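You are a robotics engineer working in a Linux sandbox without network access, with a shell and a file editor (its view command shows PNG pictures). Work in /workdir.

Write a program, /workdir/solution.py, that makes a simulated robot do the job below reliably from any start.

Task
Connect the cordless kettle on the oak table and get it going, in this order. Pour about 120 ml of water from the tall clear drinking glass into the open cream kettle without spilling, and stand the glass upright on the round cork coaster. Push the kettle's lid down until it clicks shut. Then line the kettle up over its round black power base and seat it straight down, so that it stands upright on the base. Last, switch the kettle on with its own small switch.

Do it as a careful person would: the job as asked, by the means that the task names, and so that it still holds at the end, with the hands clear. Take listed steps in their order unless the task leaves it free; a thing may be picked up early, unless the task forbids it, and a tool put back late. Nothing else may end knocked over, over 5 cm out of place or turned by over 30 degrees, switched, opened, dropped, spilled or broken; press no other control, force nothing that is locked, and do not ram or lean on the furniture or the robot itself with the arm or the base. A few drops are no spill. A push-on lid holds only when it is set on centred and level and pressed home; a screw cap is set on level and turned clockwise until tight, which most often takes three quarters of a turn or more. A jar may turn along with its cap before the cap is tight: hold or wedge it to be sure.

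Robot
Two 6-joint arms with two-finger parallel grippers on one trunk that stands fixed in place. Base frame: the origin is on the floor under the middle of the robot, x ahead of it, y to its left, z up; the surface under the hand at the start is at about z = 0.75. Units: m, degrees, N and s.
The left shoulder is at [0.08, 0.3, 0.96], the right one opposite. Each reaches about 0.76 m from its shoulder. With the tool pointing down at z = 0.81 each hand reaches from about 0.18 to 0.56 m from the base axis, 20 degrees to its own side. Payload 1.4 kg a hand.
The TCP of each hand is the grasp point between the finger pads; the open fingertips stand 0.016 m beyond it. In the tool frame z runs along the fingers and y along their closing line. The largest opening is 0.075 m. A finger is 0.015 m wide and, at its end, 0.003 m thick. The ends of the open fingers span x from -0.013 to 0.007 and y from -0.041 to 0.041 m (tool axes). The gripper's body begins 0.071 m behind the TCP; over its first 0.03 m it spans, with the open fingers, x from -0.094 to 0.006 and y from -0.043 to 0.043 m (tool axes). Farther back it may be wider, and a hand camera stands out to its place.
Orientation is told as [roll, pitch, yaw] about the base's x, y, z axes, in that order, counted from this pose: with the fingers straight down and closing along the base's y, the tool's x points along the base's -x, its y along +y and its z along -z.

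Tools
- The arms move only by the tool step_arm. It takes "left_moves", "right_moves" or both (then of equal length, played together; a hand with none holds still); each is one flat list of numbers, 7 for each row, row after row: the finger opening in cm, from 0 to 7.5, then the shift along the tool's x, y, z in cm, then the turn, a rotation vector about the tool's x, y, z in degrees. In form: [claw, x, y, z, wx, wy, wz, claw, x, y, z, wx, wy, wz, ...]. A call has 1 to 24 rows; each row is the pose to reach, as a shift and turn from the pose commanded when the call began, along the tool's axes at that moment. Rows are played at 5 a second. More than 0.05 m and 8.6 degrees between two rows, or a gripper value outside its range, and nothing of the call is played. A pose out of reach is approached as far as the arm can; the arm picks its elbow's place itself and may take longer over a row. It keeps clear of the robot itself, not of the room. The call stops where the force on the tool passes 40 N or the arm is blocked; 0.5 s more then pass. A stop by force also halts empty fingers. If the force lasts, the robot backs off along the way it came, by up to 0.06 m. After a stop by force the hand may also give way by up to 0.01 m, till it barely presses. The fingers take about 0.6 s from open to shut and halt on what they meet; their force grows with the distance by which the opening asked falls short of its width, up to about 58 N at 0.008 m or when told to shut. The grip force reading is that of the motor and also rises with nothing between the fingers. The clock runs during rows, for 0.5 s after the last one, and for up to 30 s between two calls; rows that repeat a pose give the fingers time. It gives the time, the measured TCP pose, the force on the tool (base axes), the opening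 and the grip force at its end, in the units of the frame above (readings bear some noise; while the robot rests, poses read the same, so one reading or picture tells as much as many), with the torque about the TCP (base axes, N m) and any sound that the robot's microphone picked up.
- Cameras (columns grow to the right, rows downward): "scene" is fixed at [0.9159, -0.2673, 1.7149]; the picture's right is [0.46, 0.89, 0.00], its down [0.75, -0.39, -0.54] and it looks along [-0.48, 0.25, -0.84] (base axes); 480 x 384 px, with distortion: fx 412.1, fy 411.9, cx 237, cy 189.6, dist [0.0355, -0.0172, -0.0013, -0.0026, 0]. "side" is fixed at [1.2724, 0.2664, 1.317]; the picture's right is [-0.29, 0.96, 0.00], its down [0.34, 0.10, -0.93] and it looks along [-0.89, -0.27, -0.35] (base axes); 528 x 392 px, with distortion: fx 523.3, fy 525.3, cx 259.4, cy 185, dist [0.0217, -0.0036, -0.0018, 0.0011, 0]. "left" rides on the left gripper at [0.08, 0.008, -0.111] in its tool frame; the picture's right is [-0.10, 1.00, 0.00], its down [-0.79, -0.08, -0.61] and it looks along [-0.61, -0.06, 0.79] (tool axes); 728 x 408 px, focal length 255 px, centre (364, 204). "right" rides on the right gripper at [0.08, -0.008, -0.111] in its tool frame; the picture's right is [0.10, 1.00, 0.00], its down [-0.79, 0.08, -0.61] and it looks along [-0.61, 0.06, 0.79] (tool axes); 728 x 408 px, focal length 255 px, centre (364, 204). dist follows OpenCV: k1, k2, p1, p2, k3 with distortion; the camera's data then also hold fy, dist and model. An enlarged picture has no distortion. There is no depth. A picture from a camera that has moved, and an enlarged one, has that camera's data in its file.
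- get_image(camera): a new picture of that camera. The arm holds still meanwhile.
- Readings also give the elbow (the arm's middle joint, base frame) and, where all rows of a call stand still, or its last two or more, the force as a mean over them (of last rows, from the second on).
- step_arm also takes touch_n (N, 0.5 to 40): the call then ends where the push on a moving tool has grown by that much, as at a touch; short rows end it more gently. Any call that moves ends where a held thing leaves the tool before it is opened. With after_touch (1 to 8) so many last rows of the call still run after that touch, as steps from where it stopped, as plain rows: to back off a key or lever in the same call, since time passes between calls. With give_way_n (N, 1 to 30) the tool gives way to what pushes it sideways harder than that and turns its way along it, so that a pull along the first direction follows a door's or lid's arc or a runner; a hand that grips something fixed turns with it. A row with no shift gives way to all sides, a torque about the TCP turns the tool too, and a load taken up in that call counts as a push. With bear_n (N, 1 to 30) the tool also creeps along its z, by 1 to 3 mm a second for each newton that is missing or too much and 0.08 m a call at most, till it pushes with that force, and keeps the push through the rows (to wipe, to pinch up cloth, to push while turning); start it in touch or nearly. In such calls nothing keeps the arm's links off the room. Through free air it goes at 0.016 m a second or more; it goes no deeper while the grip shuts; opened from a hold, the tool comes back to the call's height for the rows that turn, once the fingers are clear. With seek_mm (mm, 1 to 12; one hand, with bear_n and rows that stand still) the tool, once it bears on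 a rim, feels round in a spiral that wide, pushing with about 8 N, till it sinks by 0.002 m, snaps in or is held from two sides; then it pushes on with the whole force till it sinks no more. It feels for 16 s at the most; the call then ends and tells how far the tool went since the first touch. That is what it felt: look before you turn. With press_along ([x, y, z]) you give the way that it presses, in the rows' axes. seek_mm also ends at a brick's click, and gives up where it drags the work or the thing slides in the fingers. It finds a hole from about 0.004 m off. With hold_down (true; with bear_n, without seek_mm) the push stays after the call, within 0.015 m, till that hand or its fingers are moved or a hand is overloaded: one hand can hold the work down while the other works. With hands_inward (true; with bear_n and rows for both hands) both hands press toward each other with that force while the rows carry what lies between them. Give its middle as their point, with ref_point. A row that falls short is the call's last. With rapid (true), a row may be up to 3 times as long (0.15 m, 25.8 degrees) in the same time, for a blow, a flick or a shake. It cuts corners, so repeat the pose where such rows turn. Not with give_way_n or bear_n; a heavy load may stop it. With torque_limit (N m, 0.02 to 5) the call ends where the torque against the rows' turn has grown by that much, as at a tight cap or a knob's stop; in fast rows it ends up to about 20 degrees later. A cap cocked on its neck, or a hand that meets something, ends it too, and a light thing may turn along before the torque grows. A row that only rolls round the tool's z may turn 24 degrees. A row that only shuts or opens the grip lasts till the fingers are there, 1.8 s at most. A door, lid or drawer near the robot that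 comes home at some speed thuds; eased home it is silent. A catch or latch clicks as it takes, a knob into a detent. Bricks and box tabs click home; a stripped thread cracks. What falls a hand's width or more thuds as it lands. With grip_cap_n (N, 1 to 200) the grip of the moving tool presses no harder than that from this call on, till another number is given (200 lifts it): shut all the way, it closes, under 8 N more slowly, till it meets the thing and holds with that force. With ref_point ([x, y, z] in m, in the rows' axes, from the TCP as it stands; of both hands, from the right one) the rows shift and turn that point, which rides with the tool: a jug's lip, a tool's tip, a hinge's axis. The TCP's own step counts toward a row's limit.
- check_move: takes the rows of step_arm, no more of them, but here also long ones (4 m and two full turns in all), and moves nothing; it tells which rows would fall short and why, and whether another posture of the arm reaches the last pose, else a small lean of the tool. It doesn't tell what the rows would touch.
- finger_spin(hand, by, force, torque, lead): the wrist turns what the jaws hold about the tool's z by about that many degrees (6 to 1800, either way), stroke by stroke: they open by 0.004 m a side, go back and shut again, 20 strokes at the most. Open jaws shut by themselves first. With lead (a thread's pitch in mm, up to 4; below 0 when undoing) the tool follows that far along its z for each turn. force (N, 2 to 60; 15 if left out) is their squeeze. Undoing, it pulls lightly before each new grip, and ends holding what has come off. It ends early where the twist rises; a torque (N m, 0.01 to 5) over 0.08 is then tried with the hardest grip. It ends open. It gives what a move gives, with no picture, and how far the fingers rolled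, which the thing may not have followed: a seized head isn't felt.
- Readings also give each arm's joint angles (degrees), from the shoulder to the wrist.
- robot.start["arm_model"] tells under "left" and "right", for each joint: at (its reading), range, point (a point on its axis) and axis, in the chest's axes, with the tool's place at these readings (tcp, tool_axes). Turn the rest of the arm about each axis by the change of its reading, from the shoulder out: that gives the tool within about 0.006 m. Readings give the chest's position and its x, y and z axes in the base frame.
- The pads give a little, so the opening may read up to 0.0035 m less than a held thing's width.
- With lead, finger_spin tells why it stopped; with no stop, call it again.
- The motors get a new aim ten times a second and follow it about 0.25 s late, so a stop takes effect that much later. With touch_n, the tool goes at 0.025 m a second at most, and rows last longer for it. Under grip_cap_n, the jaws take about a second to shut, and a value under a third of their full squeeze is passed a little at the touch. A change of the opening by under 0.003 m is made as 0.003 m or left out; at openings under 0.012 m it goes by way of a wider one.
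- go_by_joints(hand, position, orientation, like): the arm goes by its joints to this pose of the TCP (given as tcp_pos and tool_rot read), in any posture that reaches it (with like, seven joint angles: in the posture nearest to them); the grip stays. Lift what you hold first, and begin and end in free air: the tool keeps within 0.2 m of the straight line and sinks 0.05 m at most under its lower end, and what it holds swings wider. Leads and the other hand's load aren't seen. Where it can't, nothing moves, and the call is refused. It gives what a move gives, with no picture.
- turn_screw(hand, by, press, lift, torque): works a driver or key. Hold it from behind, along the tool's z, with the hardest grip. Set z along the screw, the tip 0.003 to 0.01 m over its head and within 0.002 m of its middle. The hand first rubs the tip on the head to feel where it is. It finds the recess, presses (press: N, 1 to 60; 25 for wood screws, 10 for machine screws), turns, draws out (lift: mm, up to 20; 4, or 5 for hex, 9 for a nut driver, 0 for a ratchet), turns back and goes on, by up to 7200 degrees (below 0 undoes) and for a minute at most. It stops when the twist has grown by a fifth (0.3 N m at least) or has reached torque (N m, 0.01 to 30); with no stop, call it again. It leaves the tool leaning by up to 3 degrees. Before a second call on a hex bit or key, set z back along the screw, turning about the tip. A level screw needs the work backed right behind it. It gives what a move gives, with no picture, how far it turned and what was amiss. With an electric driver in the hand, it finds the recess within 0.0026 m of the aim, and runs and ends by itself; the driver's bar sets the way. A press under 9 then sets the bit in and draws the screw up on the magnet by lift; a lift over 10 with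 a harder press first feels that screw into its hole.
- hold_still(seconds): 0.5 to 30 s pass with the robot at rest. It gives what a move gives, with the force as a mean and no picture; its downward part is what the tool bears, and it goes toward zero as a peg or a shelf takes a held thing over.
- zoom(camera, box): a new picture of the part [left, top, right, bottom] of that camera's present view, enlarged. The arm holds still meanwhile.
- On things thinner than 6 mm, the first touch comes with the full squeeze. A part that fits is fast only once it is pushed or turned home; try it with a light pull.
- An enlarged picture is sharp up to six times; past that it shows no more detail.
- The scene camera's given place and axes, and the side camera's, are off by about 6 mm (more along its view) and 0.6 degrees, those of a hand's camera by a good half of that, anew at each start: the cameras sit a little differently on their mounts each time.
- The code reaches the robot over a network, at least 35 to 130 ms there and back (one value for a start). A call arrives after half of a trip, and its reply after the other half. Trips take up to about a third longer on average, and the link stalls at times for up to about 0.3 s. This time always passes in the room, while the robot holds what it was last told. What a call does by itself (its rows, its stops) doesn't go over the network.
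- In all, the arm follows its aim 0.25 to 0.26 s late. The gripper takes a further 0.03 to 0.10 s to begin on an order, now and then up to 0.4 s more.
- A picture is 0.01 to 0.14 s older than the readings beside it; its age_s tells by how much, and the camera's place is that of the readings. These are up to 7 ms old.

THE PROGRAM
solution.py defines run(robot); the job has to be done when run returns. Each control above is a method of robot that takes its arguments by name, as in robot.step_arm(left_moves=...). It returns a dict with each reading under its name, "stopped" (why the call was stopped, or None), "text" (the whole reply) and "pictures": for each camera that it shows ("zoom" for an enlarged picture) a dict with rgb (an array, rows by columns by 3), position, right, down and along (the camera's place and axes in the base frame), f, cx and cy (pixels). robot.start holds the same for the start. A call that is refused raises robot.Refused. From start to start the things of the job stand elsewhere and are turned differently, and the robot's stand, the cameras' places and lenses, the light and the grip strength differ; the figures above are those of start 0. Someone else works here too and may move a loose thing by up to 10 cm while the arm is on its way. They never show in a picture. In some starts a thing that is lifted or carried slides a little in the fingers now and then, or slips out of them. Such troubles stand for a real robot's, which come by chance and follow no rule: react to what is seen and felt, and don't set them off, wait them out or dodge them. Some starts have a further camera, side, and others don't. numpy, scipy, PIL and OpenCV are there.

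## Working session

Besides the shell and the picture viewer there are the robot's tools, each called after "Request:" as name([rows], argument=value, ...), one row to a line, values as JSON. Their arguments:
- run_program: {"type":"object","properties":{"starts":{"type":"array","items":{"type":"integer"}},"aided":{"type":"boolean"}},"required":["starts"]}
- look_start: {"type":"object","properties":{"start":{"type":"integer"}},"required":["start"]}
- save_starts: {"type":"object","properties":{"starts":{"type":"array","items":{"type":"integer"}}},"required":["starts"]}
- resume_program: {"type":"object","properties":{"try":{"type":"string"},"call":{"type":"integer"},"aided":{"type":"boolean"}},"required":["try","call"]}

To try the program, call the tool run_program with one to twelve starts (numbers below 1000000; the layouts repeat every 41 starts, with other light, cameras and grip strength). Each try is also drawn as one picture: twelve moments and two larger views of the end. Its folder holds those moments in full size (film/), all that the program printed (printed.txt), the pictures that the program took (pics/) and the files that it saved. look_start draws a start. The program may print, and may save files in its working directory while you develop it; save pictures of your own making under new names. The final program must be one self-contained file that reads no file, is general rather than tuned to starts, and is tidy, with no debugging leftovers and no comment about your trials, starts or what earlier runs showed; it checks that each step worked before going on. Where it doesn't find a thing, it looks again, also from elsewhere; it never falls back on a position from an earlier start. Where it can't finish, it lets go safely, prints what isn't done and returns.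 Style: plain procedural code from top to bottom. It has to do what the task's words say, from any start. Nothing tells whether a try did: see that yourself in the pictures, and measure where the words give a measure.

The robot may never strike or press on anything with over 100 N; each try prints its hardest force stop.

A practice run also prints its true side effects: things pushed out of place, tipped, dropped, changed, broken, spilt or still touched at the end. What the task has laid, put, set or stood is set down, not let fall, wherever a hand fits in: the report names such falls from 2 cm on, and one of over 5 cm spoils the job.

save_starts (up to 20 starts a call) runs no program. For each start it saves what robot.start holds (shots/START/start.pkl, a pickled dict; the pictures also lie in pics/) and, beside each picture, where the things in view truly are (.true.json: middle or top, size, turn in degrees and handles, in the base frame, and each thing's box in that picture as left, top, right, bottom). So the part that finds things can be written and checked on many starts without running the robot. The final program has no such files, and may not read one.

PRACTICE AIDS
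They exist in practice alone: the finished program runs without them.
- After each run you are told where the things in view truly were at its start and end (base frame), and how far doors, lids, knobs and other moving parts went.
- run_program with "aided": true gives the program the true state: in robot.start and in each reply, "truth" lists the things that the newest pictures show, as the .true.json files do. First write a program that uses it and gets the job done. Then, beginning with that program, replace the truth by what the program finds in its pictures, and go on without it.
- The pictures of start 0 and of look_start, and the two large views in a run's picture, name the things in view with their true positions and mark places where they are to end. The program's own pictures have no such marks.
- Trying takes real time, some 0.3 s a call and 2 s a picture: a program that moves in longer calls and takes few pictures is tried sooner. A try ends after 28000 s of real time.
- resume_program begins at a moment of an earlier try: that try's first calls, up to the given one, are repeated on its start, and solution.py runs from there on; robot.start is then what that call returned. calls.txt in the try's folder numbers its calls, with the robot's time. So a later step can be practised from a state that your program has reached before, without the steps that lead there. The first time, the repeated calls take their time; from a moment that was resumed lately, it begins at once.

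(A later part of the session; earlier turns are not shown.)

```bash
cd /workdir && cat src/p2*
```

```text
# ---------------------------------------------------------------- pictures

def make_view(camera, picture):
    T = at(*picture["position"])
    T[:3, :3] = Rotation.from_matrix(np.array([picture[k] for k in ("right", "down", "along")]).T).as_matrix()
    view = {"camera": camera, "rgb": np.asarray(picture["rgb"], np.float32), "given": T, "maps": {},
            "f": np.array([picture["f"], picture.get("fy", picture["f"])]), "dist": picture.get("dist"),
            "centre": np.array([picture["cx"], picture["cy"]]) - 0.5,
            "joints": {hand: read_joints(hand) for hand in HANDS}}
    if camera in HANDS:
        view["mount"] = inv(links(camera, read_joints(camera))[3]) @ T
    view["free"] = free_of_robot(view)
    return view


def camera_pose(view, x=None):
    x = now["x"] if x is None else x
    camera, errors = view["camera"], x[..., SLOT[view["camera"]]]
    if camera not in HANDS:
        return view["given"] @ pose_of(errors) @ pose_of(x[..., SLOT["shake"]])
    tool = stand(camera, x) @ links(camera, view["joints"][camera] + errors[..., :6])[3]
    return tool @ view["mount"] @ pose_of(errors[..., 12:]) @ pose_of(x[..., SLOT["shake"]])


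def to_pixels(view, points):
    """Pixels of points that are given in the camera's frame."""
    xy = points[..., :2] / np.maximum(points[..., 2:], 1e-3)
    if view["dist"] is not None:
        k1, k2, p1, p2, k3 = view["dist"]
        x, y = xy[..., 0], xy[..., 1]
        r2 = np.minimum(x * x + y * y, 1.5)
        k = 1 + r2 * (k1 + r2 * (k2 + r2 * k3))
        xy = np.stack([x * k + 2 * p1 * x * y + p2 * (r2 + 2 * x * x),
                       y * k + p1 * (r2 + 2 * y * y) + 2 * p2 * x * y], -1)
    return xy * view["f"] + view["centre"]


def project(view, points):
    return to_pixels(view, place(inv(camera_pose(view)), points))


def sample(image, uv):
    flat = np.clip(uv, -9, 9999).astype(np.float32).reshape(len(uv), -1, 2)
    chunks = [cv2.remap(image, flat[i:i + 30000], None, cv2.INTER_LINEAR) for i in range(0, len(flat), 30000)]
    return np.concatenate(chunks).reshape(uv.shape[:-1] + image.shape[2:])


def free_of_robot(view):
    """Marks the pixels of a new view that show neither arm and are not at its border."""
    free = np.zeros(view["rgb"].shape[:2], np.uint8)
    free[3:-3, 3:-3] = 1
    to_camera = inv(camera_pose(view))
    for hand in HANDS:
        centres, radii = arm_balls(hand, true_joints(hand))
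        centres = place(to_camera, centres)
        for centre, uv, radius in zip(centres, to_pixels(view, centres), radii):
            if centre[2] > 2 * radius + 0.02 and np.abs(uv).max() < 3000:
                cv2.circle(free, (int(uv[0]), int(uv[1])), int(view["f"][0] * radius / centre[2]) + 2, 0, -1)
        palm = np.vstack([PALM[:, :3], [(0.012, -0.03, -0.053), (0.012, 0.03, -0.053)]])
        for points in [finger_points(read_opening(hand), side) for side in (-1, 1)] + [palm]:
            points = place(to_camera @ tool_pose(hand), points)
            if points[:, 2].min() > 0.02:
                polygon = cv2.convexHull(to_pixels(view, points).astype(np.int32))
                cv2.fillConvexPoly(free, polygon, 0)
                cv2.polylines(free, [polygon], True, 0, 9)
    return free


def silhouette(corners, eye, step):
    """Points along the outline of a convex part as seen from the eye, and their outward normals."""
    middle = corners.mean(0)
    along = unit(middle - eye)
    across = unit(np.cross(along, [0.01, 0.02, 1]))
    rays = (corners - eye) @ np.array([across, np.cross(along, across), along]).T
    order = cv2.convexHull((rays[:, :2] / np.maximum(rays[:, 2:], 1e-3)).astype(np.float32), returnPoints=False)
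    loop = corners[np.r_[order.ravel(), order.ravel()[0]]]
    lengths = np.r_[0, np.cumsum(np.linalg.norm(np.diff(unit(loop - eye), axis=0), axis=1))]
    marks = np.arange(0.5 * step, lengths[-1] * np.linalg.norm(middle - eye), step) / np.linalg.norm(middle - eye)
    i = np.clip(np.searchsorted(lengths, marks) - 1, 0, len(loop) - 2)
    edges = loop[i + 1] - loop[i]
    points = loop[i] + edges * ((marks - lengths[i]) / (lengths[i + 1] - lengths[i] + 1e-12))[:, None]
    normals = unit(np.cross(edges, points - eye))
    return points, normals * np.sign(np.sum(normals * (points - middle), 1))[:, None]


def ray_entry(planes, eye, rays):
    """The share of each ray at which it enters a convex part; infinite where it misses."""
    slope = rays @ planes[:, :3].T
    share = -(planes[:, :3] @ eye + planes[:, 3]) / np.where(np.abs(slope) < 1e-12, 1e-12, slope)
    enter, leave = np.where(slope < 0, share, 0).max(1), np.where(slope >= 0, share, np.inf).min(1)
    return np.where(enter < leave, enter, np.inf)


def outline(name, T, eye, step=0.005):
    """The edges that a thing at T shows to the eye: points and normals in its frame, and shades."""
    own_eye = place(inv(T), eye[None])[0]
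    pieces = [silhouette(corners, own_eye, step) for corners, _, _ in now["parts"][name]]
    points, normals = np.vstack([p for p, _ in pieces]), np.vstack([n for _, n in pieces])
    shades = np.concatenate([np.full(len(p), shade) for (p, _), (_, _, shade) in zip(pieces, now["parts"][name])])
    beside = place(T, points + 0.0012 * normals)
    black = (shades == DARK) | (shades == MARK)
    seen = np.ones(len(points), bool)
    for other, U in [(name, T)] + [(other, pose(other)) for other in now["known"] - {name}]:
        local = place(inv(U), np.vstack([eye, beside]))
        for _, planes, shade in now["parts"][other]:
            if shade < CLEAR or (shade == CLEAR and other != name):
                entry = ray_entry(planes, local[0], local[1:] - local[0])
                seen &= (entry > 0.985) & ~(black & (shade == DARK) & np.isfinite(entry))
    seen &= (shades != CLEAR) | (points[:, 2] < 0.169)
    if name == "kettle":
        seen &= ~((shades == CREAM) & (points[:, 2] > 0.178)) & ~((shades == MARK) & (points[:, 0] < -0.045))
    return points[seen], normals[seen], shades[seen]


def finger_outline():
    """The edges of the wide open fingertips as their own camera sees them."""
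    corners = FINGER_EDGE + [0, WIDEST / 2, 0]
    shares = np.linspace(0.1, 0.9, 6)[:, None, None]
    points = (corners[:-1] + shares * np.diff(corners, axis=0)).reshape(-1, 3)
    normals = unit(np.cross(np.tile(np.diff(corners, axis=0), (6, 1)), points - CAMERA_SPOT))
    mirror = [1, -1, 1]
    return np.vstack([points, points * mirror]), np.vstack([normals, normals * mirror]), np.full(2 * len(points), GREY)


def picture_maps(view, blur):
    """Maps of brightness gradient, of edge direction and of how well each shade fits the colour."""
    if blur not in view["maps"]:
        logs = np.log(view["rgb"] + 20)
        light, warmth = logs.mean(-1), logs[..., 0] - logs[..., 2]
        smooth = cv2.GaussianBlur(np.dstack([light, 1.5 * warmth, 2.5 * (logs[..., 1] - light)]), (0, 0), blur)
        gx, gy = [cv2.Sobel(smooth, cv2.CV_32F, *order) * (blur / 3) for order in ((1, 0), (0, 1))]
        xx, yy, xy = [cv2.GaussianBlur((a * b).sum(-1), (0, 0), blur) for a, b in ((gx, gx), (gy, gy), (gx, gy))]
        bright = np.clip((light - 4.3) / 0.3, 0, 1)
        fits = np.dstack([(4.95 - light) / 0.35, np.minimum(bright, (0.55 - warmth) / 0.15),
                          np.minimum(bright, (warmth - 0.22) / 0.15), np.minimum(bright, (0.33 - warmth) / 0.15)])
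        fits = cv2.dilate(cv2.GaussianBlur(np.clip(fits, 0, 1), (0, 0), 0.7), np.ones((2 * int(blur) + 1,) * 2))
        view["maps"][blur] = (np.dstack([gx[..., 0], gy[..., 0], xx - yy, 2 * xy]),
                              np.dstack([xx + yy, view["free"]]), fits)
    return view["maps"][blur]


def edge_scores(view, uv, normals, shades, blur):
    """How well each outline point lies on an edge of its kind (up to 1), and whether it is in view."""
    first, second, fits = picture_maps(view, blur)
    normals = normals.astype(np.float32)
    g, (energy, free) = sample(first, uv), np.moveaxis(sample(second, uv), -1, 0)
    nx, ny = normals[..., 0], normals[..., 1]
    lined_up = (g[..., 2] * (nx * nx - ny * ny) + g[..., 3] * (2 * nx * ny)) / (energy + 0.03 ** 2)
    lined_up = lined_up * np.where(lined_up > 0, (1 + lined_up) / 2, np.float32(0.4))
    shades = np.where(shades == MARK, DARK, shades)
    rise = np.tanh((g[..., 0] * nx + g[..., 1] * ny) / 0.3) * np.maximum(lined_up, 0.2)
    fit = sample(fits, uv - 2 * normals)[..., np.arange(len(shades)), np.minimum(shades, WHITE)]
    fit = np.where(shades >= CLEAR, 1, fit)
    return (fit * np.where(np.isin(shades, (DARK, GREY)), rise, lined_up) - 0.4 * (1 - fit)) * free, free


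def in_camera(view, name, x):
    if name == "fingers":
        return inv(view["mount"] @ pose_of(x[..., SLOT[view["camera"]]][..., 12:]))
    return inv(camera_pose(view, x)) @ pose_of(x[..., SLOT[name]])


def trace(view, name):
    """Pixels, normals and shades of a thing's outline in a view, and how the pixels follow the estimate."""
    points, normals, shades = finger_outline() if name == "fingers" else outline(
        name, pose(name), camera_pose(view)[:3, 3])
    T = in_camera(view, name, now["x"] + np.vstack([np.zeros(SIZE), 1e-5 * np.eye(SIZE)]))
    spots = place(T, points)
    uv = to_pixels(view, spots)
    near = (spots[0, :, 2] > 0.03) & ((uv[0] > -25) & (uv[0] < np.array(view["free"].shape[::-1]) + 25)).all(1)
    normals = normals @ T[0, :3, :3].T
    return (uv[0, near], unit(normals[near, :2]), shades[near],
            np.moveaxis((uv[1:, near] - uv[0, near]) / 1e-5, 0, -1), view["f"][0] / spots[0, near, 2])


def search_nearby(view, name):
    """Move the estimate, within its uncertainty, to where a thing's outline best lies on edges."""
    uv, normals, shades, J, _ = [a[::2] for a in trace(view, name)]
    root = np.linalg.cholesky(now["P"] + 1e-14 * np.eye(SIZE))
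    _, sizes, ways = np.linalg.svd((J @ root).reshape(-1, SIZE) / np.sqrt(len(uv)), full_matrices=False)
    ways, sizes = root @ ways[sizes > 0.8].T, sizes[sizes > 0.8]
    if len(sizes) == 0:
        return
    moves = (J @ ways).reshape(-1, len(sizes)).astype(np.float32)
    random = np.random.default_rng(0)
    tries = random.normal(size=(int(np.clip(5 * np.prod(1 + sizes / 1.5), 200, 12000)), len(sizes))) * 1.2
    tries[0] = 0
    for blur, scatter in ((2.5, 3.0), (2.5, 2.0), (1.2, 1.2), (1.2, 0.7), (1.2, 0)):
        shifted = uv.astype(np.float32) + (tries.astype(np.float32) @ moves.T).reshape(len(tries), -1, 2)
        scores = edge_scores(view, shifted, normals, shades, blur)[0].sum(1) - 0.3 * np.sum(tries ** 2, 1)
        best = tries[np.argsort(-scores)[:25]]
        steps = random.normal(size=(25, 30, len(sizes))) * np.minimum(scatter / sizes, 0.5)
        tries = np.vstack([best, (best[:, None] + steps).reshape(-1, len(sizes))])
    now["x"] = now["x"] + ways @ tries[0]


def nearest_edges(view, uv, normals, shades, reach):
    """For each outline point, the distance along its normal to the best edge; NaN without one."""
    offsets = np.arange(-reach - 1.5, reach + 1.6, 0.5)
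    sideways = np.array([-1.5, 0, 1.5])[:, None] * normals[:, None, None, ::-1] * [1, -1]
    spots = uv[:, None, None] + offsets[:, None, None] * normals[:, None, None] + sideways
    colours = sample(cv2.GaussianBlur(view["rgb"], (0, 0), 0.7), spots).mean(2)
    steps = colours[:, 3:-1] - colours[:, 1:-3]
    rise = steps.mean(-1)
    change = np.linalg.norm(steps, axis=-1) / 1.7 + 1.5 * np.linalg.norm(steps - rise[..., None], axis=-1)
    dark = np.isin(shades, (DARK, MARK, GREY))[:, None]
    edge = np.where(dark, rise, change)
    strength = np.where(dark, rise * 60 / (colours.mean(-1)[:, :-4] + 20), change)
    peak = (edge[:, 1:-1] >= edge[:, :-2]) & (edge[:, 1:-1] >= edge[:, 2:]) & (strength[:, 1:-1] > 3)
    merit = peak * np.minimum(strength, 20 + 0.1 * strength)[:, 1:-1] * np.exp(-(offsets[3:-3] / reach) ** 2)
    rows, best = np.arange(len(uv)), merit.argmax(1)
    a, b, c = [edge[rows, best + i] for i in range(3)]
    found = offsets[3:-3][best] + 0.5 * np.clip(0.5 * (a - c) / np.minimum(a - 2 * b + c, -1e-6), -0.5, 0.5)
    return np.where((merit[rows, best] > 0) & (sample(view["free"], uv[:, None])[:, 0] > 0), found, np.nan)


def fit_outline(view, name, prior):
    """Fit the estimate to the edges near a thing's outline; gives the covariance that goes with it."""
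    covariance = now["P"]
    for reach in (5, 3, 3):
        uv, normals, shades, J, scale = trace(view, name)
        if len(uv) < 10:
            break
        sigma = np.hypot(0.4, scale * np.choose(shades, [0.4, 0.5, 0.6, 10, 1, 0.7, 0.7, 0.2]) / 1000)
        gap = nearest_edges(view, uv, normals, shades, reach)
        good = np.isfinite(gap)
        H = np.sum(J * normals[..., None], 1)[good] / sigma[good, None]
        gap = gap[good] / sigma[good]
        step = np.zeros(SIZE)
        for _ in range(6):
            weights = 1 / (1 + ((gap - H @ step) / (0.5 * reach)) ** 2) ** 2 / 9
            covariance = np.linalg.solve(np.eye(SIZE) + now["P"] @ (H.T * weights) @ H, now["P"])
            step = prior - now["x"] + covariance @ (H.T @ (weights * (gap - H @ (prior - now["x"]))))
        now["x"] = now["x"] + step
    return (covariance + covariance.T) / 2


LEAST_SUPPORT = {"kettle": 0.4, "base": 0.45, "coaster": 0.3, "glass": 0.25, "bowl": 0.25, "fingers": 0.42}
SURE = 0.08


def support(view, name):
    """By how much a thing's outline lies on edges better than is needed; 0 if too little of it is in view."""
    uv, normals, shades, _, _ = trace(view, name)
    if len(uv) < 25:
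        return 0.0
    scores, free = edge_scores(view, uv[None], normals, shades, 1.2)
    if free.sum() < (60 if name == "kettle" else 25):
        return 0.0
    rim = shades == RIM
    on_rim = scores[0, rim].sum() / free[0, rim].sum() if free[0, rim].sum() > 12 else 1
    return min(scores.sum() / free.sum(), on_rim) - LEAST_SUPPORT[name]


def take_in(view, name):
    """Update the estimate from a thing's outline in a view, if it is there. Gives its support."""
    if now.get("shaken") is not view:
        forget("shake", 0, spread(0.0012, 0.2) if view["camera"] in HANDS else spread(0.0003, 0.02))
        now["shaken"] = view
    if len(trace(view, name)[0]) < 25:
        return 0.0
    prior = now["x"]
    search_nearby(view, name)
    covariance = fit_outline(view, name, prior)
    merit = support(view, name)
    now["x"], now["P"] = (now["x"], covariance) if merit > 0 else (prior, now["P"])
    return merit


def place_scores(view, name, x, y, yaw, blur):
    """Summed edge scores, and the count of points in view, of a thing standing at each of these near places."""
    camera = camera_pose(view)
    middle = np.argmin(np.hypot(x - x.mean(), y - y.mean()))
    facing = np.arctan2(camera[1, 3] - y, camera[0, 3] - x)
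    poses = at(x, y, TABLE) @ rot(2, yaw + 0 * x if name == "kettle" else facing)
    points, normals, shades = outline(name, poses[middle], camera[:3, 3], 0.01 if name == "kettle" else 0.007)
    if len(points) < 5:
        return 0 * x, 0 * x
    T = inv(camera) @ poses
    uv = to_pixels(view, place(T, points).astype(np.float32))
    scores, free = edge_scores(view, uv, unit((normals @ T[middle, :3, :3].T)[:, :2]), shades, blur)
    return scores.sum(1), free.sum(1)


def best_place(views, name, x, y, yaw, blur):
    scores, counts = np.sum([place_scores(view, name, x, y, yaw, blur) for view in views], 0)
    scores = scores / (counts + 10 + 10 * len(views))
    return scores.max(), x[scores.argmax()], y[scores.argmax()], yaw


def search_table(views, name, low, high):
    """The pose between two corners of the table at which a thing best fits all the views."""
    step, tile, turn = (0.008, 0.16, 15 * DEG) if name == "kettle" else (0.004, 0.072, 2 * np.pi)
    corners = grid(np.arange(low[0], high[0], tile), np.arange(low[1], high[1], tile), np.arange(0, 6.2, turn))
    rough = [best_place(views, name, *grid(x + np.arange(0, tile, step), y + np.arange(0, tile, step)), yaw,
                        1.2 if name == "glass" else 2.5) for x, y, yaw in zip(*corners)]
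    near = np.linspace(-step, step, 9)
    _, x, y, yaw = max(best_place(views, name, *grid(x + near, y + near), yaw + more, 1.2)
                       for _, x, y, yaw in sorted(rough)[-6:]
                       for more in (np.arange(-2, 3) * turn / 4 if name == "kettle" else [0]))
    return at(x, y, TABLE) @ rot(2, yaw)


def find(name, views, low, high):
    """Search the views for a thing on the table, and keep the place that most of them bear out."""
    before = now["x"].copy(), now["P"].copy()
    groups = [[view for view in views if view["camera"] == camera] for camera in ("scene", "side", *HANDS)]
    groups = [[]] * (name in now["known"]) + [group for group in groups if group] + [views]
    tried, best = [], (0.0, *before)
    for group in groups:
        now.update(x=before[0].copy(), P=before[1].copy(), shaken=None)
        T = search_table(group, name, low, high) if group else pose(name)
        if name != "kettle":
            T = at(*T[:3, 3]) @ rot(2, yaw_of(pose(name)))
        if any(apart(T, other) + 0.1 * abs(wrap(yaw_of(T) - yaw_of(other))) < 0.02 for other in tried):
            continue
        stands_at(name, T, 0.012, 5)
        rest = [view for view in views if not any(view is other for other in group)]
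        merits = [take_in(view, name) for view in group + rest]
        if min(merits) >= 0:
            tried.append(pose(name))
        best = max(best, (sum(merits), now["x"], now["P"]), key=lambda entry: entry[0])
        if min(merits) >= 0 and sum(merit > SURE for merit in merits) >= np.clip(len(views) - 1, 2, 4):
            break
    now.update(x=best[1], P=best[2], shaken=None)
    if best[0] < 0.15:
        now["known"].discard(name)
    return name in now["known"]


def ring_height(view, radius, heights, shades, level):
    """At which height a ring in the glass shows best, and by how much better than at any other."""
    G = pose("glass")
    ring = rings((radius, 0), count=60)
    ring[:, 2] = -level * ring[:, :2] @ G[2, :2] / G[2, 2]
    uv = project(view, place(G @ at(z=heights), ring))
    normals = unit((np.roll(uv, 1, 1) - np.roll(uv, -1, 1))[..., ::-1] * [1, -1])
    normals *= np.sign(np.sum(normals * (uv - uv.mean(1, keepdims=True)), -1, keepdims=True))
    weights = np.sum(normals * unit(uv[-1] - uv[0]), -1) ** 2
    scores, free = np.mean([edge_scores(view, uv, normals, np.full(len(ring), shade), 1.2) for shade in shades], 0)
    scores = np.sum(scores * weights, 1) / np.maximum(np.sum(free * weights, 1), 0.6 * weights.sum(1))
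    near = np.abs(heights - heights[scores.argmax()]) < 0.006
    peak = near * np.maximum(scores - 0.7 * scores.max(), 0) + 1e-9
    return np.average(heights, weights=peak), scores.max() - np.max(scores[~near], initial=0.15)


def water_level(view, lowest, highest):
    """The height of the water over the glass's foot, taken from the rim if that shows, and how clear it is."""
    if take_in(view, "glass") <= 0:
        return 0.0, -1.0
    rim, rim_clear = ring_height(view, 0.029, GLASS_HEIGHT + np.arange(-0.012, 0.012, 0.00025), [RIM], False)
    water, clear = ring_height(view, BORE, np.arange(lowest, highest, 0.00025), [CLEAR, GREY], True)
    return (water - rim + GLASS_HEIGHT, clear) if rim_clear > 0.1 else (water, 0.6 * clear)
```

```bash
cd /workdir && cat src/p3.py src/p4.py
```

```text
# ---------------------------------------------------------------- clearance

BULK = {"glass": (GLASS_RADIUS, GLASS_HEIGHT), "coaster": (0.05, COASTER_HEIGHT),
        "base": (0.091, BASE_RIM), "bowl": (0.046, 0.095)}
CENTRE = {"glass": (0, 0, 0.06), "kettle": (0.01, 0, 0.09)}
SHELL = {"glass": rings(*[(GLASS_RADIUS, z) for z in np.linspace(0, GLASS_HEIGHT, 7)], count=8),
         "kettle": np.vstack([rings((0.079, 0), (0.076, 0.06), (0.069, 0.12), (0.061, 0.196), count=14),
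                              HANDLE_PATH + [HANDLE_RADIUS, 0, 0], [(-0.076, 0, 0.19)],
                              place(SWITCH, np.array([(0.014, -0.012, 0), (0.014, 0.012, 0)]))])}


def from_cylinder(points, radius, low, high):
    out = np.hypot(points[..., 0], points[..., 1]) - radius
    over = np.maximum(low - points[..., 2], points[..., 2] - high)
    return np.hypot(np.maximum(out, 0), np.maximum(over, 0)) + np.minimum(np.maximum(out, over), 0)


def from_segment(points, a, b):
    a, b = np.array(a), np.array(b)
    share = np.clip((points - a) @ (b - a) / np.sum((b - a) ** 2), 0, 1)
    return np.linalg.norm(points - a - share[..., None] * (b - a), axis=-1)


def from_thing(name, T, points):
    points = place(inv(T), points)
    if name != "kettle":
        return from_cylinder(points, BULK[name][0], 0, BULK[name][1])
    on_lid = place(inv(lid_pose(now["lid"])), points)
    gaps = [from_cylinder(points, np.interp(points[..., 2], [0.03, 0.196], [0.078, 0.06]), 0, KETTLE_HEIGHT),
            from_segment(points, (-0.05, 0, 0.183), (-0.064, 0, 0.188)) - 0.012,
            from_segment(points, SWITCH[:3, 3] * [0.6, 0.6, 1], SWITCH[:3, 3]) - 0.013,
            np.maximum(from_cylinder(on_lid, 0.0585, 0.192, 0.204), -0.042 - on_lid[..., 0]),
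            from_cylinder(on_lid + [0.011, 0, 0], 0.013, 0.2, 0.226)]
    bends = HANDLE_PATH[[0, 2, 4, 5, 7, 9]]
    return np.min(gaps + [from_segment(points, a, b) - HANDLE_RADIUS for a, b in zip(bends, bends[1:])], 0)


def from_room(hand, points):
    """Distance from the trunk, the wall with its plugs, the table's crowded ends and the other arm."""
    x, y, z = np.moveaxis(points, -1, 0)
    wall = now["wall"]
    gaps = [np.maximum(x - 0.14, z - 0.81), np.hypot(x - 0.01, y) - 0.045,
            from_cylinder(np.stack([x - 0.06, np.abs(y) - 0.3, z], -1), 0.05, 0.8, 0.98),
            wall - y, from_segment(points, (0.3, wall - 0.015, 0.89), (0.8, wall - 0.015, 0.89)) - 0.03,
            np.max([y + 0.49, z - 0.97, 0.27 - x], 0), np.max([0.7 - x, z - 0.9, 0.05 - y], 0)]
    other = other_hand(hand)
    elbow, wrist, tool = [(stand(other) @ T)[:3, 3] for T in links(other, true_joints(other))[1:]]
    hub, camera = place(tool_pose(other), np.array([(-0.0442, 0, -0.1664), (0.087, 0, -0.119)]))
    palm = place(tool_pose(other), np.array([(-0.0442, 0, -0.07)]))[0]
    limbs = [(arm_root(other)[:3, 3], elbow, 0.055), (elbow, wrist, 0.05), (wrist, hub, 0.06),
             (hub, palm, 0.07), (palm, tool, 0.05), (palm, camera, 0.03)]
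    return np.min(gaps + [from_segment(points, a, b) - radius for a, b, radius in limbs], 0)


def other_hand(hand):
    return "left" if hand == "right" else "right"


def margin(hand, q, opening, touching=None, grip=None, weight=0.0):
    """The least room that an arm has at true joint angles, to things and to its joints' ends.

    The fingers may touch the thing named. With a grip, the tool's pose on it, that thing rides along.
    """
    tool = tool_at(hand, q)
    centres, radii = arm_balls(hand, q)
    fingers = place(tool, np.vstack([finger_points(opening, side) for side in (-1, 1)]))
    points = np.concatenate([centres[..., 2:, :], fingers], -2)
    radii = np.r_[radii[2:], np.zeros(fingers.shape[-2])]
    gaps = [points[..., 2] - TABLE - radii]
    if grip is not None:
        points = np.concatenate([points, place(tool @ inv(grip), SHELL[touching])], -2)
        radii = np.r_[radii, np.zeros(len(SHELL[touching]))]
    gaps.append(from_room(hand, points) - radii)
    for name in now["known"]:
        if name != touching:
            gaps.append(from_thing(name, pose(name), points) - radii)
        elif grip is None:
            gaps.append(from_thing(name, pose(name), points[..., radii > 0, :]) - radii[radii > 0])
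    turns = joint_room(q - joint_zeros(hand))
    if weight:
        turns = np.minimum(turns, joint_room(q - joint_zeros(hand) - weight * sag_of(hand, q, touching, grip)))
    return np.minimum(np.concatenate(gaps, -1).min(-1), 0.008 + 0.2 * turns)


def sag_of(hand, q, name, grip):
    return sag_per_newton(hand, q, place(inv(grip), np.array([CENTRE[name]]))[0])


def room_at(hand, poses, *how):
    return margin(hand, joints_for(hand, poses), *how)


def supposing(name, T, plan, *arguments):
    """What a plan gives if a thing stood at T."""
    kept, now["x"] = now["x"], now["x"].copy()
    now["x"][SLOT[name]] = six_of(T)
    result = plan(*arguments)
    now["x"] = kept
    return result


def rate(hand, paths, *how):
    """A merit for each path of tool poses, which grows with its room; -1 where it is too tight."""
    room = np.concatenate([room_at(hand, part, *how) for part in np.array_split(paths, len(paths) // 100 + 1)])
    merit = np.minimum(room.min(1), 0.015) + 0.2 * np.minimum(room, 0.04).mean(1)
    return np.where(room.min(1) > 0.003, merit, -1)


# ---------------------------------------------------------------- moving

FINGERS_DOWN = np.diag([-1.0, 1.0, -1.0])


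def call(name, **arguments):
    reply = getattr(now["robot"], name)(**arguments)
    if "left_tcp_pos" in reply:
        now["reply"] = reply
    now["clicks"] += sum("heard" in words and "click" in words for words in reply["text"].splitlines())
    return reply


def read_pose(hand):
    T = at(*now["reply"][hand + "_tcp_pos"])
    T[:3, :3] = Rotation.from_euler("xyz", now["reply"][hand + "_tool_rot"], True).as_matrix() @ FINGERS_DOWN
    return T


def play(hand, aims):
    """Send commanded poses as the rows of one call."""
    first = now["aim"][hand]
    rows = [np.r_[100 * now["opening"][hand], 100 * (inv(first) @ T)[:3, 3], turn_between(first, T) / DEG]
            for T in aims]
    reply = call("step_arm", **{hand + "_moves": np.concatenate(rows).tolist()})
    now["aim"][hand] = aims[-1]
    if reply["stopped"]:
        now["aim"][hand], now["trim"][hand] = read_pose(hand), np.zeros(6)
        raise RuntimeError(f"the {hand} arm stopped: {reply['stopped']}")


def set_opening(hand, opening):
    now["opening"][hand] = opening
    play(hand, [now["aim"][hand]])


def drive(hand, path, step=0.04, angle=8 * DEG, sag=0.0):
    """Take an arm through true joint angles, easing in and out and aiming off by its trim and sag."""
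    path = np.atleast_2d(path)
    now["wanted"][hand] = path[-1]
    path = np.vstack([solve_arm(hand, now["aim"][hand]), path - joint_zeros(hand) + now["trim"][hand] - sag])
    fine = np.linspace(0, len(path) - 1, 20 * len(path))
    path = np.array([np.interp(fine, np.arange(len(path)), column) for column in path.T]).T
    poses = links(hand, path)[3]
    steps = inv(poses[:-1]) @ poses[1:]
    rows = np.r_[0, np.cumsum(np.maximum(np.linalg.norm(steps[:, :3, 3], axis=1) / step,
                                         Rotation.from_matrix(steps[:, :3, :3]).magnitude() / angle))]
    calls = int(rows[-1] / 22) + 1
    count = int(rows[-1] / calls) + 3
    speeds = np.minimum(np.minimum(np.arange(count) + 1, count - np.arange(count)), 3)
    for done in range(calls):
        marks = (done + np.cumsum(speeds) / speeds.sum()) * rows[-1] / calls
        play(hand, links(hand, np.array([np.interp(marks, rows, column) for column in path.T]).T)[3])


def move(hand, goal, step=0.02):
    """Take the empty hand along a straight line."""
    drive(hand, joints_for(hand, line(tool_pose(hand), goal)), step, 6 * DEG)


def learn_trim(hand):
    """From now on aim off by what the last move has fallen short; gives that shortfall at the TCP."""
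    lacking = now["wanted"][hand] - true_joints(hand)
    now["trim"][hand] = now["trim"][hand] + np.clip(lacking, -2.5 * DEG, 2.5 * DEG)
    return np.linalg.norm(tool_at(hand, now["wanted"][hand])[:3, 3] - tool_pose(hand)[:3, 3])


def take_up_aim(hand):
    """Make sure that the pose which the robot holds as commanded is the one that is noted here."""
    T = read_pose(hand)
    turns = Rotation.from_matrix(T[:3, :3] @ FINGERS_DOWN).as_euler("xyz", True)
    call("go_by_joints", hand=hand, position=T[:3, 3].tolist(), orientation=turns.tolist(),
         like=list(now["reply"][hand + "_joint angles"]))
    now["aim"][hand] = T


def route(hand, nodes):
    """The cheapest way by straight joint moves from the first node to the second; tight spots cost dearly."""
    opening = max(now["opening"][hand], read_opening(hand))
    room = margin(hand, nodes, opening)
    least = min(0.015, room[:2].min() - 0.003)
    nodes = nodes[room >= least]
    a, b = np.triu_indices(len(nodes), 1)
    shares = np.linspace(0, 1, 18)[:, None]
    between = nodes[a, None] + shares * (nodes[b] - nodes[a])[:, None]
    room = np.concatenate([margin(hand, part, opening) for part in np.array_split(between, len(a) // 100 + 1)])
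    lengths = np.linalg.norm((nodes[b] - nodes[a]) * [1, 1, 1, 0.5, 0.5, 0.3], axis=1)
    costs = np.zeros((len(nodes), len(nodes)))
    costs[a, b] = (room.min(1) >= least) * (0.1 + lengths * (1 + np.mean((0.04 / np.maximum(room, 0.008)) ** 2, 1)))
    next_node = dijkstra(costs, directed=False, indices=1, return_predecessors=True)[1]
    order = [0]
    while order[-1] > 1 or len(order) == 1:
        order.append(next_node[order[-1]])
    return nodes[order[1:]] if order[-1] == 1 else None


def travel(hand, goal, opening):
    """Take the empty hand to a pose, by a way that keeps clear of everything."""
    now["opening"][hand], now["trim"][hand] = opening, np.zeros(6)
    ends = np.array([tool_pose(hand), goal])
    nearby = [at(z=up) @ ends @ at(z=-back) for up, back in ((0, 0), (0.06, 0), (0, 0.06), (0.08, 0.06), (0.16, 0.04))]
    poses = np.concatenate(nearby + [survey_poses(hand)])
    x, y, z, heading, down = np.random.default_rng(0).uniform(
        (0.2, -0.1, 1.0, -1.6, 0.2), (0.55, 0.42, 1.25, 0.8, 1.2), (30, 5)).T
    aloft = at(x, y * HANDS[hand], z) @ pointing(heading * HANDS[hand], down)
    for nodes in (poses, np.concatenate([poses, aloft])):
        way = route(hand, joints_for(hand, nodes))
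        if way is not None:
            break
    else:
        raise RuntimeError(f"the {hand} arm finds no free way")
    for q in way:
        drive(hand, q)
    if np.linalg.norm(read_pose(hand)[:3, 3] - now["aim"][hand][:3, 3]) > 0.02:
        take_up_aim(hand)
        drive(hand, way[-1])


def back_off(hand, touching=None):
    """Draw the hand some centimetres away from what it is at, the way that leaves most room."""
    T = tool_pose(hand)
    level = unit(T[:3, 2] * [1, 1, 0])
    ways = [-T[:3, 2], -level, (0, 0, 1), unit([0, 0, 1] - level), unit([0, 0, 2.5] - level)]
    poses = at(*np.moveaxis(np.array(ways)[:, None] * np.linspace(0.015, 0.075, 5)[:, None], -1, 0)) @ T
    opening = read_opening(hand)
    merit = np.minimum(room_at(hand, poses, opening, touching).min(1), 0.012) * 4
    merit += np.minimum(room_at(hand, poses[:, -1], opening), 0.03)
    move(hand, poses[merit.argmax(), -1])


def survey_poses(hand):
    """Poses above all things from which a hand's camera overlooks its side of the table."""
    spots = {"left": [(0.25, 0.29, 1.085, -20, 60), (0.22, 0.17, 1.09, -10, 56)],
             "right": [(0.25, -0.29, 1.085, 20, 60), (0.25, -0.41, 1.06, 26, 50)]}
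    return np.array([at(x, y, z) @ pointing(heading * DEG, down * DEG) for x, y, z, heading, down in spots[hand]])


def rise(hand):
    """Lift a hand straight up from where it starts, tipping it no more than its wrist needs."""
    T = tool_pose(hand)
    for height in (T[2, 3] + 0.07, 1.02):
        poses = at(*T[:2, 3], height) @ pointing(0, np.arange(90, 50, -3) * DEG)
        move(hand, poses[np.argmax(joint_room(joints_for(hand, poses)) > 0)], 0.04)
    take_up_aim(hand)
    drive(hand, joints_for(hand, survey_poses(hand)[0]))


# ---------------------------------------------------------------- looking

# The parts of the table in which the things are searched, as two corners each.
AREAS = {"kettle": ((0.3, -0.22), (0.72, 0.4)), "base": ((0.27, 0.08), (0.72, 0.5)),
         "coaster": ((0.33, -0.46), (0.8, 0.0)), "bowl": ((0.25, -0.5), (0.65, -0.15)),
         "glass": ((0.22, -0.45), (0.78, 0.03))}
MIDDLE = {"kettle": (0.13, 0.22), "base": (0.01, 0.16), "coaster": (0.0, 0.13), "glass": (0.09, 0.14)}


def look(camera, around=None, radius=None):
    """A new view from a camera: all that it sees, or enlarged around a point."""
    if around is None:
        view = make_view(camera, call("get_image", camera=camera)["pictures"][camera])
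        if read_opening(camera) > WIDEST - 0.001:
            take_in(dict(view, free=np.ones_like(view["free"]), maps={}), "fingers")
            view["free"] = free_of_robot(view)
        return view
    whole = dict(now["whole"][camera], joints={hand: read_joints(hand) for hand in HANDS})
    spot = place(inv(camera_pose(whole)), np.array([around]))[0]
    size = np.array(whole["rgb"].shape[1::-1])
    half = np.minimum(size * np.maximum(radius * whole["f"][0] / np.linalg.norm(spot) / size[1], 1 / 12), size / 2)
    middle = np.clip(to_pixels(whole, spot), half, size - half)
    box = np.r_[middle - half, middle + half].round().astype(int).tolist()
    return make_view(camera, call("zoom", camera=camera, box=box)["pictures"]["zoom"])


def fixed_cameras():
    return [camera for camera in ("scene", "side") if camera in now["whole"]]


def look_at(name, cameras, more=0.0):
    height, radius = MIDDLE[name]
    return [look(camera, (pose(name) @ at(z=height))[:3, 3], radius + more) for camera in cameras]


def survey(names):
    """Find these things from above the table, with a second try from other places."""
    for spot in range(2):
        for hand in HANDS:
            if not holds(hand):
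                travel(hand, survey_poses(hand)[spot], WIDEST)
        views = [look(hand) for hand in HANDS] + [look("right", (0.47, -0.2, 0.82), 0.2)]
        for camera in fixed_cameras():
            views += [look(camera, (0.5, -0.22, 0.82), 0.25), look(camera, (0.5, 0.15, 0.87), 0.3)]
        names = [name for name in names if not find(name, views, *AREAS[name])]
        if set(names) <= {"bowl"}:
            return
    raise RuntimeError("not found: " + ", ".join(names))


def know_all():
    missing = [name for name in AREAS if name not in now["known"]]
    if set(missing) - {"bowl"}:
        survey(missing)


def observe(name, views):
    """Update a standing thing from new views, searching about if it is not there; gives how far it has gone."""
    before = pose(name)
    loosen(name, spread([0.0015, 0.0015, 0], [0, 0, name == "kettle"]))
    merits = [take_in(view, name) for view in views]
    if max(merits) < SURE or sum(merits) < 0:
        idle = [hand for hand in HANDS if all(view["camera"] != hand for view in views)]
        views = views + look_at(name, fixed_cameras() + idle, 0.1)
        if not find(name, views, before[:2, 3] - 0.13, before[:2, 3] + 0.13):
            raise RuntimeError(f"the {name} is not where it was")
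    return apart(before, pose(name)) + 0.1 * abs(wrap(yaw_of(before) - yaw_of(pose(name))))


def watch(hand, name, T):
    """Bring the idle hand's camera to where it has a clear view of a thing at T."""
    target = (T @ at(z=MIDDLE[name][0] / 2))[:3, 3]
    x, y, z, aside = grid([0.22, 0.28, 0.34], HANDS[hand] * np.array([0.1, 0.18, 0.26]), [0.95, 1.02, 1.09],
                          np.array([-20, 0, 20]) * DEG)
    heading = np.arctan2(target[1] - y, target[0] - x) + aside
    down = np.arctan2(z + 0.12 - target[2], np.hypot(target[0] - x, target[1] - y) + 0.04) + 14 * DEG
    poses = at(x, y, z) @ pointing(heading, down)
    eyes = place(poses, CAMERA_SPOT[None])
    rays = eyes + np.linspace(0.1, 0.85, 12)[:, None] * (target - eyes)
    gaps = [from_thing(other, pose(other), rays) for other in now["known"] - {name, "base", "coaster"}]
    sight = np.min(gaps + [from_room(hand, rays)], (0, 2))
    merit = np.minimum(sight, 0.05) - 0.02 * down - 0.02 * np.linalg.norm(target - eyes[:, 0], axis=1)
    room = room_at(hand, poses, WIDEST)
    travel(hand, poses[np.argmax(merit - 5 * np.maximum(0.025 - room, 0))], WIDEST)


# ---------------------------------------------------------------- holding

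def holds(hand):
    return now["held"] is not None and now["held"]["hand"] == hand


def reach(hand, name, ways, opening):
    """Bring the tool to the last of some poses on a thing, looking at the thing from each of them."""
    travel(hand, pose(name) @ ways[0], opening)
    now["way_out"][hand] = inv(ways[-1]) @ ways[0]
    for way in list(ways[1:]) + [ways[-1]]:
        if observe(name, [look(hand)]) > 0.025:
            raise RuntimeError(f"the {name} has been moved")
        learn_trim(hand)
        move(hand, pose(name) @ way, 0.015)


def grasp(hand, name, opening, width):
    """Shut the fingers and check by their gap that they hold the thing."""
    set_opening(hand, 0.0)
    now["held"] = {"hand": hand, "name": name, "grip": inv(pose(name)) @ tool_pose(hand), "home": pose(name),
                   "opening": opening, "width": width, "weight": 0.0}
    if not still_held():
        raise RuntimeError(f"the fingers have missed the {name}")


def still_held():
    held = now["held"]
    return abs(read_opening(held["hand"]) - held["width"]) < min(0.006, 0.6 * held["width"])


def follow(slide=0.001, degrees=0.5):
    """Tie the held thing to its hand in the estimate; it may have slid and turned that much between the pads."""
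    hand, name, grip = [now["held"][key] for key in ("hand", "name", "grip")]
    nudges = 1e-5 * np.vstack([np.zeros(SIZE + 6), np.eye(SIZE + 6)])
    x = now["x"] + nudges[:, :SIZE]
    tools = stand(hand, x) @ links(hand, read_joints(hand) + x[:, SLOT[hand]][:, :6])[3]
    sixes = np.array([six_of(T) for T in tools @ pose_of(nudges[:, SIZE:]) @ inv(grip)])
    J = wrap(sixes[1:] - sixes[0]).T / 1e-5
    A = np.eye(SIZE)
    A[SLOT[name]] = J[:, :SIZE]
    slip = J[:, SIZE:] * spread([slide, 0.3 * slide, slide], [0.4 * degrees, degrees, 0.4 * degrees])
    now["x"] = now["x"].copy()
    now["x"][SLOT[name]] = sixes[0]
    now["P"] = A @ now["P"] @ A.T + 1e-12 * np.eye(SIZE)
    now["P"][SLOT[name], SLOT[name]] += slip @ slip.T


def observe_held(views):
    """Update from new views how the held thing lies in the hand."""
    held = now["held"]
    before = now["x"], now["P"]
    for slide, degrees in ((0.004, 3), (0.012, 8)):
        now.update(x=before[0].copy(), P=before[1].copy())
        loosen(held["hand"], np.r_[np.full(6, 0.2 * DEG), np.zeros(12)])
        follow(slide, degrees)
        merits = [take_in(view, held["name"]) for view in views]
        if max(merits) > SURE and sum(merits) > SURE:
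            held["grip"] = inv(pose(held["name"])) @ tool_pose(held["hand"])
            return
    raise RuntimeError(f"the {held['name']} is not seen in the hand")


def carry(poses, weights=None, step=0.03, angle=6 * DEG):
    """Take the held thing through some poses, aiming off for the weight that the arm bears at each."""
    held = now["held"]
    hand = held["hand"]
    weights = np.broadcast_to(held["weight"] if weights is None else weights, len(poses))
    q = joints_for(hand, np.asarray(poses) @ held["grip"])
    held["weight"] = weights[-1]
    drive(hand, q, step, angle, sag_of(hand, q, held["name"], held["grip"]) * weights[:, None])
    if not still_held():
        raise RuntimeError(f"the {held['name']} has slipped from the fingers")
    follow()


def upright(T):
    return at(*T[:3, 3]) @ rot(2, yaw_of(T))


def lift(height, weight):
    rise_by = np.linspace(0, 1, 10)
    carry(at(z=height * rise_by) @ upright(pose(now["held"]["name"])), weight * np.minimum(0.2 + 1.3 * rise_by, 1),
          0.012, 2.5 * DEG)


def carry_paths(start, goal):
    """Ways from one upright pose to another: straight or bowed, turning early or late."""
    dx, dy, up, late = [a[:, None] for a in grid([0, -0.06, 0.06], [0, -0.06, 0.06], [0, 0.05, 0.12], [1, 0.5, 2])]
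    t = np.linspace(0, 1, 15)[1:]
    bow = 4 * t * (1 - t)
    x, y, z = start[:3, 3, None] + t * (goal - start)[:3, 3, None]
    turn = wrap(yaw_of(goal) - yaw_of(start))
    paths = at(x + bow * dx, y + bow * dy, z + bow * up) @ rot(2, yaw_of(start) + turn * t ** late)
    return paths, (0.02 * np.hypot(dx, dy) + 0.05 * up + 0.0003 * (late != 1))[:, 0]


def way_to(goal):
    """The best way for the held thing to an upright pose."""
    held = now["held"]
    paths, costs = carry_paths(upright(pose(held["name"])), goal)
    merits = rate(held["hand"], paths @ held["grip"], held["width"], held["name"], held["grip"], held["weight"])
    if merits.max() < 0:
        raise RuntimeError(f"there is no free way for the {held['name']}")
    return paths[np.argmax(merits - costs)]


def set_down(goal):
    """Lower the held thing straight onto its place, until that bears all its weight."""
    height = pose(now["held"]["name"])[2, 3] - goal[2, 3]
    heights, shares = np.r_[np.linspace(0.8, 0, 5) * height, np.zeros(5)], np.r_[np.ones(5), np.linspace(0.8, 0, 5)]
    carry(at(z=heights) @ goal, now["held"]["weight"] * shares, 0.007, 2 * DEG)


def draw_back(hand):
    if now["way_out"][hand] is not None:
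        way_out, now["way_out"][hand] = now["way_out"][hand], None
        move(hand, tool_pose(hand) @ way_out)


def let_go():
    """Ease the arm, open the fingers and draw them back the way they came."""
    held = now["held"]
    hand = held["hand"]
    follow()
    now["held"], now["trim"][hand] = None, np.zeros(6)
    stands_at(held["name"], pose(held["name"]), 0.006, 4)
    drive(hand, true_joints(hand))
    set_opening(hand, held["opening"])
    draw_back(hand)
```

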